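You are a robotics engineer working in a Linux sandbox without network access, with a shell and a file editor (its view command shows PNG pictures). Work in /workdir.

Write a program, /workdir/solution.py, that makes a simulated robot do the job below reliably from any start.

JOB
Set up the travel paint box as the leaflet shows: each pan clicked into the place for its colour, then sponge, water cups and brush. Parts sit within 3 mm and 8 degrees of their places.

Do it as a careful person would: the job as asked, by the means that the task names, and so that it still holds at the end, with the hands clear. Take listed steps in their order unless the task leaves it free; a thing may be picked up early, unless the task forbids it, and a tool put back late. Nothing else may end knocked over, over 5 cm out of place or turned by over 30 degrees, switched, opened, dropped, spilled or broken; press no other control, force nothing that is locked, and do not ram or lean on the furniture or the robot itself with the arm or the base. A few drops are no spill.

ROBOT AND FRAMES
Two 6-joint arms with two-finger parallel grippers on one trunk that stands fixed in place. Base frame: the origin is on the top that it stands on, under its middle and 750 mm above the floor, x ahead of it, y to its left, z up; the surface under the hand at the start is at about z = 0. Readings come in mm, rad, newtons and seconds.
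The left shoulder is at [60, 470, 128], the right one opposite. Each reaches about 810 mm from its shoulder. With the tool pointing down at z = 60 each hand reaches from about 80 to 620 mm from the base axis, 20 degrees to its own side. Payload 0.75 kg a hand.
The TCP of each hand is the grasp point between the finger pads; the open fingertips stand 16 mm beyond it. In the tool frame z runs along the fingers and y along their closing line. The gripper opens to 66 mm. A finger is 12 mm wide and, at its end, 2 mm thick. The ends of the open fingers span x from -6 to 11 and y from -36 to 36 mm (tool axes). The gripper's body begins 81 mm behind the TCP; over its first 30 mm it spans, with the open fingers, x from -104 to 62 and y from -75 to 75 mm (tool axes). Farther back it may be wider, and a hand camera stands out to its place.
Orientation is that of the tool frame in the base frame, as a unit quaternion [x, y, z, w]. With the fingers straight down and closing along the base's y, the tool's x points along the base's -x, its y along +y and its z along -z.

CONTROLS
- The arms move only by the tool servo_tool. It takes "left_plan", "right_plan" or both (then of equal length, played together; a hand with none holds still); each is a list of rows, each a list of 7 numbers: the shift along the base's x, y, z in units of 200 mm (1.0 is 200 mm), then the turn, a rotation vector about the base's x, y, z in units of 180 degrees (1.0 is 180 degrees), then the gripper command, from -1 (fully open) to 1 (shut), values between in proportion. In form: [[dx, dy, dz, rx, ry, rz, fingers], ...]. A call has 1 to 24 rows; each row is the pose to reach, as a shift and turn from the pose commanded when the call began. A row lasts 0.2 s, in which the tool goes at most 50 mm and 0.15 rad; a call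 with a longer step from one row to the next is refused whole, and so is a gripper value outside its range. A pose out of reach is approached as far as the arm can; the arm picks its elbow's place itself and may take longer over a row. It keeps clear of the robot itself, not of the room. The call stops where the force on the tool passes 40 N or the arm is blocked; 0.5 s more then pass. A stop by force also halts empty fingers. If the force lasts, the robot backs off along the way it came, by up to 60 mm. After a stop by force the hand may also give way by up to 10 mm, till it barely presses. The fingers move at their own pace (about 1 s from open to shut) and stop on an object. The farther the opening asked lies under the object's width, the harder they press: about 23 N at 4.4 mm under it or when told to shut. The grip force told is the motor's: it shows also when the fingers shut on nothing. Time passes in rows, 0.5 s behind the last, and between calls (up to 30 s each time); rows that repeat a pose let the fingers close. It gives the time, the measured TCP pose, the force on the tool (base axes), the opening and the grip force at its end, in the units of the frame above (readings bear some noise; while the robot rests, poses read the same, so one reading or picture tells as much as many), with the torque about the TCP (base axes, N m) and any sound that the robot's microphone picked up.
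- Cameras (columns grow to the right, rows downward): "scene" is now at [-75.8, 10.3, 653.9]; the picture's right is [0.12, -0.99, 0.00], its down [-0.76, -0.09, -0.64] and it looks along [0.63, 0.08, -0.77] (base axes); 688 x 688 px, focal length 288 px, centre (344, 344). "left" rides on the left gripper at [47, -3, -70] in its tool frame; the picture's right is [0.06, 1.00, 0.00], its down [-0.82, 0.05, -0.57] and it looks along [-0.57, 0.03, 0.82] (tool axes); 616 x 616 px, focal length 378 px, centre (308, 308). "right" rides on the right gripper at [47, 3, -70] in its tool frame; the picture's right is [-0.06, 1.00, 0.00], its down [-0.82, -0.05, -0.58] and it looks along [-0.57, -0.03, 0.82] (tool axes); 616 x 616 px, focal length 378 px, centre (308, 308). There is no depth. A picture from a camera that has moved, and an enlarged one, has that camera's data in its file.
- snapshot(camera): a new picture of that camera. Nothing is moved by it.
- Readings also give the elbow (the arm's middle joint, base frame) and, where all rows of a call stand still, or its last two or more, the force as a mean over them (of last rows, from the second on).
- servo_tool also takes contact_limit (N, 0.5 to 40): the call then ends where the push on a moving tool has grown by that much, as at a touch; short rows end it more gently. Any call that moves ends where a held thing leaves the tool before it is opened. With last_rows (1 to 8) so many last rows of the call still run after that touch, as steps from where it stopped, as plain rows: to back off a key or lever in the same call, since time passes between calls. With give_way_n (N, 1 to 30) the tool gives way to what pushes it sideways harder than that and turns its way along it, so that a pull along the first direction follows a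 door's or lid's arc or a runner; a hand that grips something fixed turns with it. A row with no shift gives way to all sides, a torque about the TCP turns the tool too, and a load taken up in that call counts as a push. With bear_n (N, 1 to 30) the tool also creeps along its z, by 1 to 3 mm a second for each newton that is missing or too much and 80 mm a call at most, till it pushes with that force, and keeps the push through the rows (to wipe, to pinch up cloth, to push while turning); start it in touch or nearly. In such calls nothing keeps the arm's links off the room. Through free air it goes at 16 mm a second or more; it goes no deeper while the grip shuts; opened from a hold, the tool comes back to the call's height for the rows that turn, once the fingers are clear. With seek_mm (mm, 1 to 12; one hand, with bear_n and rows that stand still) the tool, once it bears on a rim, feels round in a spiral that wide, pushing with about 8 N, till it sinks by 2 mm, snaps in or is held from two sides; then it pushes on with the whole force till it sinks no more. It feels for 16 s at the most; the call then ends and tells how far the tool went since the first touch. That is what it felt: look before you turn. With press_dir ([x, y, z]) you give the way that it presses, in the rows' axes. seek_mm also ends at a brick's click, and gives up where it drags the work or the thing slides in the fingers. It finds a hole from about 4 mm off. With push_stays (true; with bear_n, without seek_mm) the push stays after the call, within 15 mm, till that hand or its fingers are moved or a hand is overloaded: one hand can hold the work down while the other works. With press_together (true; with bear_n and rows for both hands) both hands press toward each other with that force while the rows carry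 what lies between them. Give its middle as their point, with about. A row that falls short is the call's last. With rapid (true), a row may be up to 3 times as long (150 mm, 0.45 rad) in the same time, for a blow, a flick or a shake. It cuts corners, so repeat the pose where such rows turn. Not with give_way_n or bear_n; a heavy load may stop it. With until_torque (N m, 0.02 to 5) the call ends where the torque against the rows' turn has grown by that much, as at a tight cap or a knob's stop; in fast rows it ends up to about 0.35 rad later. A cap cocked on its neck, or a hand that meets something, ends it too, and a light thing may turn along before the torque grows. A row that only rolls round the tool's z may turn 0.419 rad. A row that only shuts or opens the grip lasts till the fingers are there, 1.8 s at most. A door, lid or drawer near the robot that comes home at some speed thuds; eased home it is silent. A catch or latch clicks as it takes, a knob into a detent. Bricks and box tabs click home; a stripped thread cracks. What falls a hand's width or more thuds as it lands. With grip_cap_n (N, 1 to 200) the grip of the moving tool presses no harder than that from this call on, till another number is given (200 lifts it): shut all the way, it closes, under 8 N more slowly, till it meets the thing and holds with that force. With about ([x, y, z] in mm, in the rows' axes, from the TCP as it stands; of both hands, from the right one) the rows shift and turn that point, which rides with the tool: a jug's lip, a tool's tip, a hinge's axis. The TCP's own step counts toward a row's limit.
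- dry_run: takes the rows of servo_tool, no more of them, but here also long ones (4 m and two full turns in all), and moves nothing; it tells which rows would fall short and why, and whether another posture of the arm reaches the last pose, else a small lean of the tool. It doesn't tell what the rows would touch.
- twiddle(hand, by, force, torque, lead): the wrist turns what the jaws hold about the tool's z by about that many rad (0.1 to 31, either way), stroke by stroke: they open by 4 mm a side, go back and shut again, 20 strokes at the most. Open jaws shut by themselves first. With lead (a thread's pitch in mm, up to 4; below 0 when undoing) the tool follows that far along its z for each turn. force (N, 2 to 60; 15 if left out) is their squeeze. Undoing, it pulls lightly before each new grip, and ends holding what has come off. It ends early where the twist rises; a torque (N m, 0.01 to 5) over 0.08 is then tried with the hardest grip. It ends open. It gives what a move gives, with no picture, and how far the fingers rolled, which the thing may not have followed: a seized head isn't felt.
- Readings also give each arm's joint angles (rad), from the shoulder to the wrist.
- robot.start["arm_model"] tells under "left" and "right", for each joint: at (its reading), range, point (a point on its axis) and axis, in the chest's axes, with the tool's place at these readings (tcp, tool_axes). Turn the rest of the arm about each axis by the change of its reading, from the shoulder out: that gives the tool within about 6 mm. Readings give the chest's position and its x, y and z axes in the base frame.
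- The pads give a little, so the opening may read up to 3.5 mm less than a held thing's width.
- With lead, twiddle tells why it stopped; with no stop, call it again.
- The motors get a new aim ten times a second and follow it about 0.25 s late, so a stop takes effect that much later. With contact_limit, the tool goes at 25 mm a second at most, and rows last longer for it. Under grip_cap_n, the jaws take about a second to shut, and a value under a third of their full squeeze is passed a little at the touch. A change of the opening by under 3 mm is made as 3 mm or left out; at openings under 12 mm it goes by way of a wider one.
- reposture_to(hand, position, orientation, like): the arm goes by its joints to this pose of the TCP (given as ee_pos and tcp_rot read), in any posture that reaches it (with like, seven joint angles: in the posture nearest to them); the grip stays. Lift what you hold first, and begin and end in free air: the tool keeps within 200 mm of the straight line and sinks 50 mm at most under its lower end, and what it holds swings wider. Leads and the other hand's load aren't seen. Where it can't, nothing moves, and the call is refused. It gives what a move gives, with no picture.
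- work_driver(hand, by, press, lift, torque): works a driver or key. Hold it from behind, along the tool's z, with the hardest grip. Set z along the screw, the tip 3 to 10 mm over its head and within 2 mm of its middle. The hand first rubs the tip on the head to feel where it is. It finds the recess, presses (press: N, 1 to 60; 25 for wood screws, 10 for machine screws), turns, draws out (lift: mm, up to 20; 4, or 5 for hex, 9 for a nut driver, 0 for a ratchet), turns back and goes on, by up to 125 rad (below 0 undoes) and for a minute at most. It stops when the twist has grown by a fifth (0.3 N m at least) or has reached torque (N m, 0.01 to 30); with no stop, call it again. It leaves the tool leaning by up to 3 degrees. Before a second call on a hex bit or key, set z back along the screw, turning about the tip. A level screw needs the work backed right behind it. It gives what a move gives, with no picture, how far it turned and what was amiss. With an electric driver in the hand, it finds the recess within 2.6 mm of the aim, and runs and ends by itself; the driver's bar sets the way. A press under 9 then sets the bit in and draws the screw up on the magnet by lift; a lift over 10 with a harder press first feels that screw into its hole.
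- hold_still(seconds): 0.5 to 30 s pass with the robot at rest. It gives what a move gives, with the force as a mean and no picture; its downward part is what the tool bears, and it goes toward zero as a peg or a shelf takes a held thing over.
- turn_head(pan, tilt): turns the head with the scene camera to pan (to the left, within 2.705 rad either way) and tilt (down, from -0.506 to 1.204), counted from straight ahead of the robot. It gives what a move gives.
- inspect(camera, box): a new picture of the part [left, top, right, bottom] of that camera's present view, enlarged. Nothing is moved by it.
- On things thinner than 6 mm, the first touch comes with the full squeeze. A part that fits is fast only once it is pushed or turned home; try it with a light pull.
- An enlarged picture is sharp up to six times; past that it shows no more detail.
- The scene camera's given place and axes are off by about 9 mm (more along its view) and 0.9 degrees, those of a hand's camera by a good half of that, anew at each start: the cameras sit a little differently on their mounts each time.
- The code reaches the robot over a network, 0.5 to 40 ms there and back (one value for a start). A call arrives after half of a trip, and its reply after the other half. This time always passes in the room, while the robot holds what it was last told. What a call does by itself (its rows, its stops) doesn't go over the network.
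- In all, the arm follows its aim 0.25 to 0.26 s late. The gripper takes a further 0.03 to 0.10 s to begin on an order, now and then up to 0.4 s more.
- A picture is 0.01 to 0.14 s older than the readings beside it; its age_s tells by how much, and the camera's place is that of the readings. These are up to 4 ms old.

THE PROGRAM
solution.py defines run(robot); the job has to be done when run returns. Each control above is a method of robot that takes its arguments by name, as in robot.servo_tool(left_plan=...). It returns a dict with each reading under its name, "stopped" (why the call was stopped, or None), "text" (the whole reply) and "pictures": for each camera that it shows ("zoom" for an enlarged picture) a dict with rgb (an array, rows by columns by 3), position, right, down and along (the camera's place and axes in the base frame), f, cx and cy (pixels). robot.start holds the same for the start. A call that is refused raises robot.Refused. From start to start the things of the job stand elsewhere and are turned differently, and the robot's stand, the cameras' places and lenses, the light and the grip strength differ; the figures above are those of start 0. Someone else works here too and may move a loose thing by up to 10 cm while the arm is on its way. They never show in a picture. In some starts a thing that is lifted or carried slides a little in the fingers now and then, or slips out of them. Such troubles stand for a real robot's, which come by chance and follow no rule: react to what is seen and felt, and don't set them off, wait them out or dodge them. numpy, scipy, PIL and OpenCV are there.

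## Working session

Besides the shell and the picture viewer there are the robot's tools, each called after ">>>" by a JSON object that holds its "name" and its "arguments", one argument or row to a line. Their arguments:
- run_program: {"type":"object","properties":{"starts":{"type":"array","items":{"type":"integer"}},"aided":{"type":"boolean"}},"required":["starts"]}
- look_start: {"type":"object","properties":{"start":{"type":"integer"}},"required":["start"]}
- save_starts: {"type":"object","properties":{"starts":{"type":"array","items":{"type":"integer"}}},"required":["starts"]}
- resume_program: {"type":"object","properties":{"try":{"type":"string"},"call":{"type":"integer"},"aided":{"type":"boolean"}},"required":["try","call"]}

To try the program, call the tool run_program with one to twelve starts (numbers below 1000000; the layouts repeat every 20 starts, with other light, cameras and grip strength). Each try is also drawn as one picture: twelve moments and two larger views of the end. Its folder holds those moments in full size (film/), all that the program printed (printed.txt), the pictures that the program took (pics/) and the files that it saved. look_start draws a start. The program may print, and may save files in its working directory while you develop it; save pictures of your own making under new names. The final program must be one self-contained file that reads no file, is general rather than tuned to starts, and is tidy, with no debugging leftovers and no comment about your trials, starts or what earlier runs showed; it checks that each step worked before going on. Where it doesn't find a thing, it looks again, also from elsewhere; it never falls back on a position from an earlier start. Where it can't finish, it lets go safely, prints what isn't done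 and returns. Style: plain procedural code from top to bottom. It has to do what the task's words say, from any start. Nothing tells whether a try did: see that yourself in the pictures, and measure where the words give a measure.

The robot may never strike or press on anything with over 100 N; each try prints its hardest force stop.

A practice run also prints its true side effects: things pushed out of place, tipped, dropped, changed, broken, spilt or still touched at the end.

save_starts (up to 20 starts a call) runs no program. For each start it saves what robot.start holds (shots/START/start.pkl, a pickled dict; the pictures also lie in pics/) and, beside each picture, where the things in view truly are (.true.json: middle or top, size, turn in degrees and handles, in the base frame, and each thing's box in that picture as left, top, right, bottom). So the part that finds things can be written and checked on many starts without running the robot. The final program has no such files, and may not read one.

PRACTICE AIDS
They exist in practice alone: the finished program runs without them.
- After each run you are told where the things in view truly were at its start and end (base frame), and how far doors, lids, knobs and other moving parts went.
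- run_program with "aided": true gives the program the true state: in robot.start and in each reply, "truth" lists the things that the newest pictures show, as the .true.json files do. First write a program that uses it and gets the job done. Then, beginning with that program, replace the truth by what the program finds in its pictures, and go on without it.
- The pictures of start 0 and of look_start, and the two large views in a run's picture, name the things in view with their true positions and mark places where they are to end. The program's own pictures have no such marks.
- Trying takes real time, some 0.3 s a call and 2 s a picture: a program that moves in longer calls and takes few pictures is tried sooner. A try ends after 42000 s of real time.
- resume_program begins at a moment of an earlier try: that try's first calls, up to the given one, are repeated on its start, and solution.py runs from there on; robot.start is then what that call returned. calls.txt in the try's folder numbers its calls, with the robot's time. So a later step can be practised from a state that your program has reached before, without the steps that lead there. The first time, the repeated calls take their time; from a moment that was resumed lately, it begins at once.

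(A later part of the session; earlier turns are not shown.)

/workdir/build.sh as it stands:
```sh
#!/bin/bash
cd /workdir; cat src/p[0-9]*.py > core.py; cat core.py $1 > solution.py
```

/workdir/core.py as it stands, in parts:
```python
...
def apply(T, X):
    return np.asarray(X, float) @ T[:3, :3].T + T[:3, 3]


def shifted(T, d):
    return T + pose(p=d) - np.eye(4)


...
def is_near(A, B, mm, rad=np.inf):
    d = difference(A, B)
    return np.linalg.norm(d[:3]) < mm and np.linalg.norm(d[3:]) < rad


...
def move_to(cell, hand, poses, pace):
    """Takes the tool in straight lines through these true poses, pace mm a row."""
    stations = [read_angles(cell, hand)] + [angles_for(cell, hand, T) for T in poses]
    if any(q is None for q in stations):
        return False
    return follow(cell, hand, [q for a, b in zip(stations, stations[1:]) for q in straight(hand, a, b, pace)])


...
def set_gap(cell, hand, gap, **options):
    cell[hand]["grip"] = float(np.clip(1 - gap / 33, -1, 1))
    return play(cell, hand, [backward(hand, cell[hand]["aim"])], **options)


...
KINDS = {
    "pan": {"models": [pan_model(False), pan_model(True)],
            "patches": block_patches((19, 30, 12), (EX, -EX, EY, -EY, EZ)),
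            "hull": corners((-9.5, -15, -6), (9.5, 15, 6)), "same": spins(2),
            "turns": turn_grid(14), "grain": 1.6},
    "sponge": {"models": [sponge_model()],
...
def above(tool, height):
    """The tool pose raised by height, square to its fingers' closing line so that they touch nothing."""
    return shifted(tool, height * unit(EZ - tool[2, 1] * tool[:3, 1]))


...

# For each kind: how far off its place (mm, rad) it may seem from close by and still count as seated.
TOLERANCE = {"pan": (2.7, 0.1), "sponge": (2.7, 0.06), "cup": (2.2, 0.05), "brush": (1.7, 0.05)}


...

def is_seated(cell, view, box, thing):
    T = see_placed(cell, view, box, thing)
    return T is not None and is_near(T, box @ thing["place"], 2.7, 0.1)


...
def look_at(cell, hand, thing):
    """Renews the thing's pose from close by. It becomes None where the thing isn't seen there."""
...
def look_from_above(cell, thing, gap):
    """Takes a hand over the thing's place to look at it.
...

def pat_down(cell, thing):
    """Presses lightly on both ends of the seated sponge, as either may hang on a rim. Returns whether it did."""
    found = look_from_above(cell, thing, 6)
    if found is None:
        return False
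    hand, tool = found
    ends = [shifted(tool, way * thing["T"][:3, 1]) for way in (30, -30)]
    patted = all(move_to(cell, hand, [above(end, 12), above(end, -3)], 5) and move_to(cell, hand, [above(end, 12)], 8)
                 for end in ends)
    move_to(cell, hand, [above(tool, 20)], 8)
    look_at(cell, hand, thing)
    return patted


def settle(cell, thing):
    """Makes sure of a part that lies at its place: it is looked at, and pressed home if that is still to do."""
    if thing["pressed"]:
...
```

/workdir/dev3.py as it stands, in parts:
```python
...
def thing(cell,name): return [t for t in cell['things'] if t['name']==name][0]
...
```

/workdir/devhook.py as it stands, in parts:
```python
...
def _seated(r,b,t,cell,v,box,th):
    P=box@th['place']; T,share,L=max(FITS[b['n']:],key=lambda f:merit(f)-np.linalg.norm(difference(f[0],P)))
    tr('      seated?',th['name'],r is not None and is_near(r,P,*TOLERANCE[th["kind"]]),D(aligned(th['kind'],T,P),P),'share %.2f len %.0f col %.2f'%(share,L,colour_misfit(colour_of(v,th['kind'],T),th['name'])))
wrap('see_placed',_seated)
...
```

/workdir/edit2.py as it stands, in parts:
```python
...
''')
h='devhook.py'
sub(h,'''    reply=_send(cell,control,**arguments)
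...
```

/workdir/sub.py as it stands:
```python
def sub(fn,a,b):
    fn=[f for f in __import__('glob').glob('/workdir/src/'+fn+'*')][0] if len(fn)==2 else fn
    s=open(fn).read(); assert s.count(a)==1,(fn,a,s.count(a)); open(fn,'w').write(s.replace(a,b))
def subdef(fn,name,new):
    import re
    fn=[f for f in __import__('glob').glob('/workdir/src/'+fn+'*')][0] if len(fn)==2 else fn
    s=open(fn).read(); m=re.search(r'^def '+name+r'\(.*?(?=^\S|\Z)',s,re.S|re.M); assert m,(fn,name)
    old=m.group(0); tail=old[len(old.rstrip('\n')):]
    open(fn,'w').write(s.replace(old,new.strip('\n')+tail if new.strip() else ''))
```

```bash
cd /workdir && grep -n "TOLERANCE\|def is_near\|PRESSED_IN\|def set_gap\|def ease_off\|def push_down" src/*.py && sed -n 305,322p src/p9_task.py && cat sub.py && cat src/p4_motion.py
```

```text
src/p1_geom.py:64:def is_near(A, B, mm, rad=np.inf):
src/p4_motion.py:140:def push_down(cell, hand, q, force):
src/p4_motion.py:149:def ease_off(cell, hand):
src/p4_motion.py:160:def set_gap(cell, hand, gap, **options):
src/p6_world.py:32:PRESSED_IN = ("pan", "sponge")
src/p6_world.py:78:             "seated": False, "pressed": kind not in PRESSED_IN, "done": False, "failed": [], "missed_at": [],
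src/p9_task.py:6:TOLERANCE = {"pan": (2.7, 0.1), "sponge": (2.7, 0.06), "cup": (2.2, 0.05), "brush": (1.7, 0.05)}
src/p9_task.py:156:    thing["seated"] = T is not None and is_near(T, box @ thing["place"], *TOLERANCE[kind])
src/p9_task.py:345:        thing["pressed"] = thing["kind"] not in PRESSED_IN or cell["clicks"] > clicks
def other_spot(cell, thing, move, tried):
    """The best free spot, away from those tried, on which to lay down the thing as it is held; or None."""
    spots = [T for T in free_spots(cell, thing) if not any(is_near(T, other, 40) for other in tried)]
    goals = np.reshape([T @ pose(R) for T in spots for R in KINDS[thing["kind"]]["same"]], (-1, 4, 4))
    costs = tool_costs(cell, goals @ inverse(move["held"]), move["opening"], obstacles(cell, thing), 0.5)
    costs = costs[list(SIDE).index(move["hand"])]
    return goals[np.argmin(costs)] if np.isfinite(costs).any() else None


def put_down(cell, thing, move):
    """Sets the held thing down at its goal, else on a free spot, else where it was taken from."""
    hand, tried = move["hand"], []
    move.update(meant=move["held"], place=inverse(cell["box"]) @ move["goal"], opening=move["width"] + 6)
    while not lower(cell, thing, move):
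        if not holds(cell, move):
            thing["T"] = None
            return
        tried.append(move["goal"])
def sub(fn,a,b):
    fn=[f for f in __import__('glob').glob('/workdir/src/'+fn+'*')][0] if len(fn)==2 else fn
    s=open(fn).read(); assert s.count(a)==1,(fn,a,s.count(a)); open(fn,'w').write(s.replace(a,b))
def subdef(fn,name,new):
    import re
    fn=[f for f in __import__('glob').glob('/workdir/src/'+fn+'*')][0] if len(fn)==2 else fn
    s=open(fn).read(); m=re.search(r'^def '+name+r'\(.*?(?=^\S|\Z)',s,re.S|re.M); assert m,(fn,name)
    old=m.group(0); tail=old[len(old.rstrip('\n')):]
    open(fn,'w').write(s.replace(old,new.strip('\n')+tail if new.strip() else ''))


# ---------------------------------------------------------------- moving the arms
# "Read" angles are those that the motors tell; true poses are corrected by the calibration.
# The aim is the pose last commanded; the joints trail it by their friction and their load.

LOWEST = np.array([-3.0, -1.78, 0.45, -3.0, 0.3, -3.0])
HIGHEST = np.array([3.0, 1.18, 3.0, 3.0, 2.15, 3.0])
COMPLIANCE = np.array([7, 4, 4, 12, 9, 60]) / 1000


def read_pose(cell, hand):
    reply = cell["reply"]
    return pose(Rotation.from_quat(reply[hand + "_tcp_rot"]).as_matrix(), reply[hand + "_ee_pos"])


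def read_angles(cell, hand):
    """The joint angles, refined by the tool pose, which reads finer than they do."""
    q = np.delete(np.array(cell["reply"][hand + "_joint angles"], float), 2)
    now, J = forward(hand, q)
    weight = np.array([1, 1, 1, 200, 200, 200])
    J = J * weight[:, None]
    return q + np.linalg.solve(J.T @ J + 25 * np.eye(6), J.T @ (difference(read_pose(cell, hand), now) * weight))


def weight_torques(hand, q):
    """The torque (N m) that the arm's own weight puts on each joint."""
    T, J = forward(hand, q)
    torques = -0.9 * (J[2] + np.cross(J[3:].T, -110 * T[:3, 2])[:, 2])
    fore = 0.45 * 300 * np.sin(q[1] + q[2])
    torques[1:3] += fore + 1.2 * (59.55 * np.cos(q[1]) + 300 * np.sin(q[1])), fore
    return torques * 0.00981


def true_pose(cell, hand):
    q, errors = read_angles(cell, hand), cell[hand]["errors"]
    return forward(hand, q + errors[:6] + errors[6:12] * weight_torques(hand, q))[0]


def angles_for(cell, hand, T):
    """The read angles at which the tool truly has the pose T; None if it can't."""
    q, errors = backward(hand, T), cell[hand]["errors"]
    q = q - errors[:6] - errors[6:12] * weight_torques(hand, q)
    return q if (q > LOWEST).all() and (q < HIGHEST).all() else None


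def lag(arm, hand, q):
    """How far the aim must lead the joints, given the ways (+1 or -1) in which they last moved."""
    load = weight_torques(hand, q)[1]
    usual = np.array([0, -3.5 - 2.45 * load, -8, 0, 0, 0]) + arm["ways"] * (4, 12 + 1.1 * abs(load), 9.5, 4, 5, 5)
    return usual / 1000 + (arm["trim"] * [1 + arm["ways"], 1 - arm["ways"]]).sum(0) / 2


def send(cell, control, **arguments):
    """Calls a control and counts the clicks that it hears. Gives the reply, or None if it is refused."""
    try:
        reply = getattr(cell["robot"], control)(**arguments)
    except cell["robot"].Refused:
        return None
    heard = str(reply.get("heard"))
    cell["clicks"] += ("snap" in heard) - ("pop" in heard)
    if "left_ee_pos" in reply:
        cell["reply"] = reply
    return reply


def reset_aim(cell, hand):
    """Goes by the joints to where the tool is, after which the aim is known."""
    T = cell[hand]["aim"] = read_pose(cell, hand)
    send(cell, "reposture_to", hand=hand, position=T[:3, 3].tolist(), like=list(cell["reply"][hand + "_joint angles"]),
         orientation=Rotation.from_matrix(T[:3, :3]).as_quat().tolist())


def rows_for(arm, poses):
    return [(difference(T, arm["aim"]) / (200, 200, 200, np.pi, np.pi, np.pi)).tolist() + [arm["grip"]] for T in poses]


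def play(cell, hand, aims, hold=0, **options):
    """Runs the aim through these joint angles. Where that is cut short, the hand rises and False is returned."""
    arm = cell[hand]
    poses = []
    for a, b in zip([backward(hand, arm["aim"])] + list(aims), aims):
        step = difference(forward(hand, b)[0], forward(hand, a)[0])
        n = int(max(np.linalg.norm(step[:3]) / 46, np.linalg.norm(step[3:]) / 0.135)) + 1
        poses += [forward(hand, a + (b - a) * (i + 1) / n)[0] for i in range(n)]
    poses += poses[-1:] * hold
    for first in range(0, len(poses), 24):
        part = poses[first:first + 24]
        reply = send(cell, "servo_tool", **{hand + "_plan": rows_for(arm, part)}, **options)
        if reply is None:
            return False
        arm["aim"] = part[-1]
        if reply["stopped"] or "out of reach" in reply["text"]:
            rise = [shifted(part[-1], z * EZ) for z in (15, 35, 55)]
            send(cell, "servo_tool", **{hand + "_plan": rows_for(arm, rise)})
            reset_aim(cell, hand)
            return False
    return True


def straight(hand, q0, q1, pace):
    """Joint angles that take the tool in a straight line between two postures."""
    A, B = forward(hand, q0)[0], forward(hand, q1)[0]
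    n = int(max(np.linalg.norm(B[:3, 3] - A[:3, 3]) / pace, np.abs(q1 - q0).max() * 300 / pace)) + 1
    path = []
    for t in np.arange(1, n + 1) / n:
        between = (1 - t) * q0 + t * q1
        z = unit((1 - t) * A[:3, 2] + t * B[:3, 2])
        x = unit(np.cross(EY, z))
        q = backward(hand, pose(np.c_[x, np.cross(z, x), z], (1 - t) * A[:3, 3] + t * B[:3, 3]))
        path.append(between if np.isnan(q).any() else np.minimum(np.r_[q[:5], between[5]], HIGHEST))
    return path


def follow(cell, hand, path):
    """Takes the joints along a path of read angles, leading each by its lag, which it learns as it goes."""
    arm = cell[hand]
    turning, aims = read_angles(cell, hand), []
    for q in path:
        moves = np.where((q - turning) * arm["ways"] > 0, True, np.abs(q - turning) > 0.002)
        arm["ways"] = np.where(moves, np.sign(q - turning), arm["ways"])
        turning = np.where(moves, q, turning)
        aims.append(q + lag(arm, hand, q))
    if not play(cell, hand, aims, hold=3):
        return False
    if np.linalg.norm(cell["reply"][hand + "_wrist_force"]) < 4.5:
        miss = np.clip(path[-1] - read_angles(cell, hand), -0.008, 0.008)
        arm["trim"] += 0.15 * miss * [arm["ways"] > 0, arm["ways"] < 0]
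    return True


def move_to(cell, hand, poses, pace):
    """Takes the tool in straight lines through these true poses, pace mm a row."""
    stations = [read_angles(cell, hand)] + [angles_for(cell, hand, T) for T in poses]
    if any(q is None for q in stations):
        return False
    return follow(cell, hand, [q for a, b in zip(stations, stations[1:]) for q in straight(hand, a, b, pace)])


def push_down(cell, hand, q, force):
    """Bends the soft joints from the posture q so that the fingertips bear straight down with this force."""
    arm, (T, J) = cell[hand], forward(hand, q)
    torques = -force / 1000 * (J[2] + np.cross(J[3:].T, T[:3, :3] @ TIP)[:, 2])
    arm["ways"] = np.where(np.abs(torques) > 0.03 * force, np.sign(torques), arm["ways"])
    start, end = backward(hand, arm["aim"]), q + lag(arm, hand, q) + COMPLIANCE * torques
    return play(cell, hand, np.linspace(start, end, 4)[1:], hold=2)


def ease_off(cell, hand):
    """Aims the joints at where they are, so that the hand neither pushes nor sinks once it lets go."""
    arm, q = cell[hand], read_angles(cell, hand)
    arm["ways"] = np.zeros(6)
    play(cell, hand, [q + lag(arm, hand, q)])


def gap_of(cell, hand):
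    return cell["reply"][hand + "_finger_gap"]


def set_gap(cell, hand, gap, **options):
    cell[hand]["grip"] = float(np.clip(1 - gap / 33, -1, 1))
    return play(cell, hand, [backward(hand, cell[hand]["aim"])], **options)
```

```bash
cd /workdir && cat src/p1_geom.py src/p2_models.py && cat summ.py && cat t_rise.py
```

```text
"""Sets up the travel paint box: the twelve pans, then the sponge, the water cups and the brush.

The robot finds the box, calibrates its arms and cameras on it, and finds the parts by their edges and
colours. Each part is taken to its place, by way of a free spot where it must be turned over or change
hands, and is then looked at; a pan is also pressed until it is heard to click, the sponge patted down.

Lengths are in mm. A pose is a 4 x 4 matrix in the base frame unless another is named. The dict "cell"
holds what is known of the robot and the things on the table.
"""

import cv2
import numpy as np
from scipy.ndimage import gaussian_filter1d
from scipy.optimize import least_squares, linear_sum_assignment
from scipy.sparse import csr_matrix
from scipy.spatial import ConvexHull
from scipy.spatial.transform import Rotation

SIDE = {"left": 1, "right": -1}
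EX, EY, EZ = np.eye(3)
DOWN = np.diag([-1.0, 1.0, -1.0])


# ---------------------------------------------------------------- geometry

def turn(vector):
    return Rotation.from_rotvec(np.asarray(vector, float)).as_matrix()


def turn_vector(R):
    return Rotation.from_matrix(R).as_rotvec()


def pose(R=None, p=(0, 0, 0)):
    T = np.eye(4)
    T[:3, 3] = p
    if R is not None:
        T[:3, :3] = R
    return T


def inverse(T):
    return pose(T[:3, :3].T, -T[:3, :3].T @ T[:3, 3])


def apply(T, X):
    return np.asarray(X, float) @ T[:3, :3].T + T[:3, 3]


def shifted(T, d):
    return T + pose(p=d) - np.eye(4)


def nudged(T, x):
    """T shifted by x[:3] and turned about its own origin by x[3:]."""
    return pose(turn(x[3:]) @ T[:3, :3], T[:3, 3] + x[:3])


def difference(A, B):
    """The shift and turn that take pose B to pose A."""
    return np.r_[A[:3, 3] - B[:3, 3], turn_vector(A[:3, :3] @ B[:3, :3].T)]


def is_near(A, B, mm, rad=np.inf):
    d = difference(A, B)
    return np.linalg.norm(d[:3]) < mm and np.linalg.norm(d[3:]) < rad


def unit(v):
    return v / (np.linalg.norm(v, axis=-1, keepdims=True) + 1e-12)


def corners(low, high):
    return np.array([(x, y, z) for x in (low[0], high[0]) for y in (low[1], high[1])
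                     for z in (low[2], high[2])], float)


def spins(count):
    return [turn(a * EZ) for a in np.arange(count) * 2 * np.pi / count]


def prism(radius, low, high, sides=12):
    return np.array([R @ (radius, 0, z) for R in spins(sides) for z in (low, high)])


def solid(points):
    """The convex hull of points as planes: inside is where all are negative."""
    return np.unique(ConvexHull(points).equations.round(6), axis=0)


def moved_solid(T, planes):
    normals = planes[:, :3] @ T[:3, :3].T
    return np.c_[normals, planes[:, 3] - normals @ T[:3, 3]]


def clearance(planes, X):
    """How far the points X are outside a solid, at least; negative inside."""
    return (planes[:, :3] @ X.reshape(-1, 3).T + planes[:, 3:]).max(0).reshape(X.shape[:-1])


def hides(planes, eye, X):
    """Which of the points X the solid hides from the eye."""
    start = planes[:, :3] @ eye + planes[:, 3]
    rate = (X - eye) @ planes[:, :3].T + 1e-9
    t = -start / rate
    enter = np.where(rate < 0, t, 0).max(1)
    leave = np.where(rate > 0, t, 1).min(1)
    return (np.minimum(leave, 1) - enter) * np.linalg.norm(X - eye, axis=1) > 0.3


# ---------------------------------------------------------------- the arms' kinematics

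def forward(hand, q):
    """Tool pose and Jacobian at the six joint angles q."""
    s = SIDE[hand]
    links = ((60, 470 * s, 128), (0, 0, 0), (59.55, 0, 300), (0, 0, 0), (0, 0, 300), (0, 0, 0))
    R, p, axes, points = np.eye(3), np.zeros(3), np.zeros((6, 3)), np.zeros((6, 3))
    for j in range(6):
        p = p + R @ links[j]
        c, n = np.cos(q[j]), np.sin(q[j])
        if j in (1, 2, 4):
            axes[j], R = R[:, 1], R @ ((c, 0, n), (0, 1, 0), (-n, 0, c))
        else:
            axes[j], R = -s * R[:, 2], R @ ((c, s * n, 0), (-s * n, c, 0), (0, 0, 1))
        points[j] = p
    p = p + 199.8 * R[:, 2]
    return pose(R, p), np.hstack([np.cross(axes, p - points), axes]).T


def backward(hand, T):
    """Joint angles (elbow up, wrist bent down) for one or many tool poses T; NaN where out of reach."""
    s = SIDE[hand]
    x, y, z = np.moveaxis(T[..., :3, 3] - 199.8 * T[..., :3, 2] - (60, 470 * s, 128), -1, 0)
    upper, fore, crook, far = np.hypot(59.55, 300), 300, np.arctan2(59.55, 300), np.sqrt(x ** 2 + y ** 2 + z ** 2)
    far = np.where((far > 60) & (far < upper + fore), far, np.nan)
    lean = np.arctan2(np.hypot(x, y), z) - np.arccos((upper ** 2 + far ** 2 - fore ** 2) / (2 * upper * far))
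    bend = np.pi - np.arccos((upper ** 2 + fore ** 2 - far ** 2) / (2 * upper * fore))
    azimuth, pitch = np.arctan2(y, x), lean + bend
    out, side = (np.stack([np.cos(a), np.sin(a), 0 * a], -1) for a in (azimuth, azimuth + np.pi / 2))
    along = np.sin(pitch)[..., None] * out + np.cos(pitch)[..., None] * EZ
    W = np.stack([np.cross(side, along), side, along], -2) @ T[..., :3, :3]
    return np.stack([-s * azimuth, lean - crook, bend + crook, -s * np.arctan2(W[..., 1, 2], W[..., 0, 2]),
                     np.arccos(np.clip(W[..., 2, 2], -1, 1)), -s * np.arctan2(W[..., 2, 1], -W[..., 2, 0])], -1)


# ---------------------------------------------------------------- what the things look like
# A model is a table of short edge pieces. Its columns: place, piece vector, the way to the
# brighter side (zero if unknown), the normals of the two faces that meet there, and its sort.

MARKING, OUTLINE, RIB, GROOVE, CREASE = range(5)
NONE = np.zeros(3)


def line(a, b, sort, face=EZ, other=None, bright=NONE, spacing=3.0):
    a, b = np.array(a, float), np.array(b, float)
    n = max(1, int(round(np.linalg.norm(b - a) / spacing)))
    rest = np.r_[(b - a) / n, bright, face, face if other is None else other, sort]
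    return np.c_[a + np.outer((np.arange(n) + 0.5) / n, b - a), np.tile(rest, (n, 1))]


def circle(centre, radius, sort, pieces, face=(0, 1), bright=(0, 0)):
    """A circle round z. The face's normal and the brighter side are given as (outward, upward)."""
    ways = [np.array([np.cos(a), np.sin(a), 0]) for a in np.linspace(0, 2 * np.pi, pieces + 1)]
    return np.vstack([line(centre + radius * a, centre + radius * b, sort, face[0] * a + face[1] * EZ,
                           bright=bright[0] * a + bright[1] * EZ, spacing=9) for a, b in zip(ways, ways[1:])])


def moved_model(T, model):
    vectors = model[:, 3:15].reshape(-1, 4, 3) @ T[:3, :3].T
    return np.c_[apply(T, model[:, :3]), vectors.reshape(-1, 12), model[:, 15]]


def block_model(size, sort, rounding=0.0, spacing=3.0):
    """The twelve edges of a block; a rounded edge is made of three."""
    half, rows = np.array(size) / 2, []
    bounds = np.linspace(0, np.pi / 2, 4 if rounding else 2)
    for i in range(3):
        along, u, v = np.roll(np.eye(3), -i, 0)
        for a, b in ((u, v), (u, -v), (-u, v), (-u, -v)):
            faces = np.outer(np.cos(bounds), a) + np.outer(np.sin(bounds), b)
            for face, other in zip(faces, faces[1:]):
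                middle = (a + b) * (half - rounding) + rounding * unit(face + other)
                rows.append(line(middle - 0.93 * along * half, middle + 0.93 * along * half,
                                 sort, face, other, spacing=spacing))
    return np.vstack(rows)


def round_model(profile, facets, spacing=3.0):
    """The outline of a body turned about z, from its (radius, z) profile, bottom to top."""
    rows, step = [], 2 * np.pi / facets
    path = np.array([(0, profile[0][1])] + list(profile) + [(0, profile[-1][1])], float)
    slopes = unit(np.diff(path, axis=0))
    for angle in np.arange(facets) * step:
        def at(r, z, a):
            return np.array([r * np.cos(angle + a), r * np.sin(angle + a), z])

        def normal(i, a):
            return at(slopes[i, 1], -slopes[i, 0], a)

        for i in (1, len(path) - 2):
            rows.append(line(at(*path[i], -step / 2), at(*path[i], step / 2), OUTLINE,
                             normal(i - 1, 0), normal(i, 0), spacing=9))
        for i in np.nonzero(np.diff(path[:, 1]) > 3)[0]:
            rows.append(line(at(*path[i], 0), at(*path[i + 1], 0), OUTLINE,
                             normal(i, -step / 2), normal(i, step / 2), spacing=spacing))
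    return np.vstack(rows)


def block_patches(size, faces):
    """Points on these faces of a block, each with its normal; they miss the writing on a pan's label."""
    inner = np.array([(x, y, z) for x in (-0.6, 0, 0.6) for y in (-0.85, -0.72, 0.72, 0.85) for z in (-0.1, 0.1, 0.3)])
    return np.unique([np.r_[np.where(face, face, p) * size / 2, face] for face in faces for p in inner], axis=0)


def round_patches(rings):
    """Points on rings round z, each ring given as radius, height and the (outward, upward) normal."""
    return np.array([np.r_[R @ (r, 0, z), R @ (out, 0, up)] for r, z, out, up in rings for R in spins(12)])


def pan_model(white):
    """A white body with paint sunk into its top and a label round it; both hardly show on the white pan."""
    half = np.array((9.5, 15, 6))
    rows = [block_model((19, 30, 11.9), OUTLINE)] + white * [block_model((18.5, 29.6, 11.5), CREASE)]
    for out, along in ((EX, EY), (-EX, EY), (EY, EX), (-EY, EX)):
        a, b = (out - along) * half + 1.2 * along, (out + along) * half - 1.2 * along
        if white:
            rows.append(line(a + 5.45 * EZ - 1.15 * out, b + 5.45 * EZ - 1.15 * out, GROOVE, EZ, 0.6 * EZ - 0.8 * out))
        else:
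            rows.append(line(a + 6 * EZ - out, b + 6 * EZ - out, MARKING, bright=out))
            rows += [line(a + z * EZ, b + z * EZ, MARKING, out, bright=np.sign(z) * EZ) for z in (-3.0, 4.05)]
    return np.vstack(rows)


def sponge_model():
    return np.vstack([block_model((16.1, 76.4, 20), OUTLINE, 1.8, 4), block_model((15.6, 75.2, 19.6), CREASE, 0, 4)])


def cup_model():
    return np.vstack([round_model([(17.2, -14.05), (17.3, 11.9), (17.75, 11.9), (17.75, 14.05)], 36),
                      circle(14.05 * EZ, 15.55, MARKING, 36, bright=(1, 0))])


def brush_model():
    """The brush along z, with its bristles up. But for its ferrule, it is darker than what lies behind."""
    profile = [(3.5, -71), (4.2, -69), (4.3, -8), (4.1, 22), (3.2, 48.5), (3.25, 53), (2.7, 59), (1.5, 65), (0.2, 71)]
    outline = round_model(profile, 18, 4)
    dark = (np.abs(outline[:, 2:3] - 35) > 13.5) & (outline[:, 2:3] > -70)
    outline[:, 6:9] = dark * unit(outline[:, 9:12] + outline[:, 12:15])
    return np.vstack([outline, circle(22 * EZ, 4.3, MARKING, 12, (1, 0), (0, 1)),
                      circle(48.5 * EZ, 3.2, MARKING, 12, (1, 0), (0, -1))])


def finger_model(gap):
    rows = []
    for s in (1, -1):
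        tip_out, back, tip_in, tip_far, inner = (np.array(P) * (1, s, 1) + (0, s * gap / 2, 0) for P in (
            (9, 1.45, 16), (14.9, 15.3, -14.6), (9, -0.1, 16), (-1, -0.1, 16), (-12.1, 3, -14.6)))
        for p, q, bright, n in ((tip_out, back, EX, 12), (tip_in, tip_far, -s * EY, 8), (tip_far, inner, -s * EY, 12)):
            rows.append(line(p + 0.08 * (q - p), q + 0.08 * (p - q), MARKING, -EZ, bright=bright,
                             spacing=0.84 * np.linalg.norm(q - p) / n))
    return np.vstack(rows)


def hand_points():
    """Points all over a shut hand in its tool frame, each with the side to which it opens."""
    sections = np.array([(-81, -36, 28, 3, 42), (-14.6, -12.1, 14.9, 3, 15.3), (16, -1, 9, 0, 1.6)]).T
    rows = []
    for z in (16, 13, 10, 6, 1, -6, -14.6, -30, -50, -81):
        x0, x1, y0, y1 = (np.interp(z, sections[0], column) for column in sections[1:])
        rows += [(x, s * y, z, s) for x in (x0, (x0 + x1) / 2, x1) for y in (y0, y1) for s in (1, -1)]
    rows += [(x, y, -81, 0) for x in (-104, 62) for y in np.linspace(-75, 75, 9)]
    rows += [(x, y, -81, 0) for x in (-70, -35, 0, 30) for y in (-75, 75)]
    rows += [(x, y, -115, 0) for x in (-104, 62) for y in (-75, 75)]
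    rows += [(x, y, z, 0) for x, z in ((64, -58), (77, -77)) for y in (-24, 0, 24)]
    return np.array(rows + [(*p, 0) for p in prism(50, -240, -170, 6)])


def finger_solids(gap):
    return [solid(HAND[HAND[:, 3] == s, :3] + s * (gap / 2 - 0.75) * EY) for s in (1, -1)]


def box_model():
    """The ridges of the box. Its frame: the middle of its floor, at the height of the pockets' ribs."""
    rows = []
    for s in (1, -1):
        for i in range(7):
            y = 4.3 + 23 * (i - 3)
            rows.append(line((s * 13.6, y, 0), (s * 40.8, y, 0), RIB, spacing=4))
        for x in (10.5, 43.9):
            rows.append(line((s * x, -64.8, 0.3), (s * x, 73.2, 0.3), RIB, spacing=4))
        rows.append(line((-35.5, 95 + s * 9.8, 2.9), (35.5, 95 + s * 9.8, 2.9), RIB, spacing=4))
        rows.append(line((s * 39.9, 88, 2.9), (s * 39.9, 102, 2.9), RIB))
        rows.append(circle(np.array([s * 27.2, -93.35, 2.15]), 19, RIB, 28))
        rows.append(line((s * 60.5, -113, 9.15), (s * 60.5, 113, 9.15), RIB, spacing=6))
        rows.append(line((-54, s * 118.9, 9.15), (54, s * 118.9, 9.15), RIB, spacing=5))
    return np.vstack(rows)


HAND = hand_points()
TIP = np.array([4.0, 0, 16])
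BOX_MODEL = box_model()
RIB_LEVEL = 18.0
import sys,glob,re
for pat in sys.argv[1:]:
  for d in sorted(glob.glob('runs/'+pat+'*')):
    try: t=open(d+'/trace.txt').read()
    except: continue
    print('=====',d,open(d+'/printed.txt').read().strip()[-300:].replace('\n',' | '))
    for blk in re.split(r'(?<=\n)(?<=\d\n)(?= plan)',t)[:0]: pass
    cur=[]
    for l in t.split('\n'):
        cur.append(l)
        if l.startswith('== ') or l.startswith('ready') :
            s='\n'.join(cur); n=lambda k:s.count(k)
            ev={k:v for k,v in dict(picks=n('  PICK')-n(' FAILED'),pickfail=n(' FAILED'),lowers=len(re.findall('held pic',s)),notthere=n('NOT THERE'),search=n('identify'),stop=len(re.findall(r'stopped (?!None)',s)),reach=n('out of reach'),clickfail=len(re.findall('CLICK \\w+ False',s)),spot=n('SPOT_FOR'),pop=n('pop'),thud=n('thud'),heldnone=len(re.findall(r'held pic \d+ None',s)),boxnone=n('box None'),unseated=len(re.findall(r'seated\? [a-z ]+ \[?False',s)),denied=n('not allowed'),noticed=n('NOTICED'),lowfail=n('LOWER refused'),refused=n('REFUSED')).items() if v}
            usual=ev.get('picks',0)<=1 and ev.get('lowers',0)<=3 and set(ev)<={'picks','lowers'} and 'True' in l
            if l.startswith('== CHECK'): usual=not ev
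            if l.startswith('ready'): usual=ev=={'search':1}
            if not usual: print('  ',l.replace('== INSTALL ','').split(' cpu')[0],' '.join('%s=%d'%kv for kv in ev.items()),'pics',re.findall(r'pic (\d+)',s)[:1])
            cur=[]
    for l in cur:
        if 'False' in l or 'Error' in l: print('   END',l[:140])
import glob,re,numpy as np
H={'pan':(15,9.5),'sponge':(38,8)}
out={'pan':[],'sponge':[]}
for f in sorted(glob.glob('/workdir/runs/02[1236]_*/trace.txt')):
    if 'start105' in f and '022' in f: continue
    L=open(f).read().split('\n')
    for i,l in enumerate(L):
        m=re.match(r'\s+seated\? (\w+) (True|False) \[(.*)\] share (\S+)',l)
        if m and L[i+1].startswith('    look') and m.group(1)!='brush' and float(m.group(4))>.45:
            k='sponge' if m.group(1)=='sponge' else 'pan'; d=np.array(m.group(3).split(),float)
            r=d[2]+H[k][0]*abs(np.radians(d[4]))+H[k][1]*abs(np.radians(d[3]))
            nxt=next((x for x in L[i+1:] if x.startswith(('  CLICK','  PAT','  PICK','== '))),'')
            out[k].append((r,np.linalg.norm(d[:3]),np.linalg.norm(d[3:]),m.group(2),nxt[:28],f[14:27]))
for k in out:
    print(k,len(out[k]))
    for r in sorted(out[k])[::-1][:32 if k=='pan' else 22]: print('  rise %.1f d %.1f a %.1f %s %s %s'%r)
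```

```bash
cd /workdir && grep -n "def aligned" -A16 src/*.py && python - <<'EOF'
from sub import *
sub('p9','''# For each kind: how far off its place (mm, rad) it may seem from close by and still count as seated.
TOLERANCE = {"pan": (2.7, 0.1), "sponge": (2.7, 0.06), "cup": (2.2, 0.05), "brush": (1.7, 0.05)}
''','''# For each kind: how far it may seem shifted, turned (rad) and raised at any corner and still count as seated.
TOLERANCE = {"pan": (2.7, 0.1, 3.1), "sponge": (3.2, 0.1, 4.0), "cup": (2.2, 0.05, 3.5), "brush": (1.7, 0.05, 4.0)}
''')
sub('p9','''def is_seated(cell, view, box, thing):
    T = see_placed''','''def lies_true(kind, T, place):
    """Whether the pose T, as seen from close by, is that of a part that is seated at the place."""
    (shift, angle, rise), hull = TOLERANCE[kind], KINDS[kind]["hull"]
    return is_near(T, place, shift, angle) and (apply(T, hull) - apply(place, hull))[:, 2].max() < rise


def is_seated(cell, view, box, thing):
    T = see_placed''')
sub('p9','''is_near(T, box @ thing["place"], *TOLERANCE[kind])''','''lies_true(kind, T, box @ thing["place"])''')
subdef('p9','pat_down','''
def pat_down(cell, thing):
    """Presses lightly on both ends of the seated sponge, as either may hang on a rim. Returns whether it did."""
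    found = look_from_above(cell, thing, 45)
    if found is None:
        return False
    hand, tool = found
    set_gap(cell, hand, 6)
    ends = [shifted(tool, way * thing["T"][:3, 1]) for way in (30, -30)]
    patted = all(move_to(cell, hand, [above(end, 12), above(end, -4)], 5) and move_to(cell, hand, [above(end, 12)], 8)
                 for end in ends)
    move_to(cell, hand, [above(tool, 20)], 8)
    set_gap(cell, hand, 45)
    look_at(cell, hand, thing)
    return patted
''')
sub('devhook.py','''is_near(r,P,*TOLERANCE[th["kind"]])''','''lies_true(th["kind"],r,P)''')
EOF
./build.sh devhook.py && awk 'length>120' core.py && python -c "import solution" && rm -f trace.txt; echo ok
```

```text
src/p6_world.py:136:def aligned(kind, T, like):
src/p6_world.py-137-    """A round thing's pose, spun about its axis to be like another."""
src/p6_world.py-138-    if kind not in ("cup", "brush"):
src/p6_world.py-139-        return T
src/p6_world.py-140-    x = unit(np.cross(like[:3, 1], T[:3, 2]))
src/p6_world.py-141-    return pose(np.c_[x, np.cross(T[:3, 2], x), T[:3, 2]], T[:3, 3])
src/p6_world.py-142-
src/p6_world.py-143-
src/p6_world.py-144-def squared(kind, T):
src/p6_world.py-145-    """A round thing's pose, spun about its axis so that its x axis is level."""
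src/p6_world.py-146-    x = np.cross(EZ, T[:3, 2])
src/p6_world.py-147-    if kind not in ("cup", "brush") or np.linalg.norm(x) < 0.1:
src/p6_world.py-148-        return T
src/p6_world.py-149-    return pose(np.c_[unit(x), np.cross(T[:3, 2], unit(x)), T[:3, 2]], T[:3, 3])
ok
```

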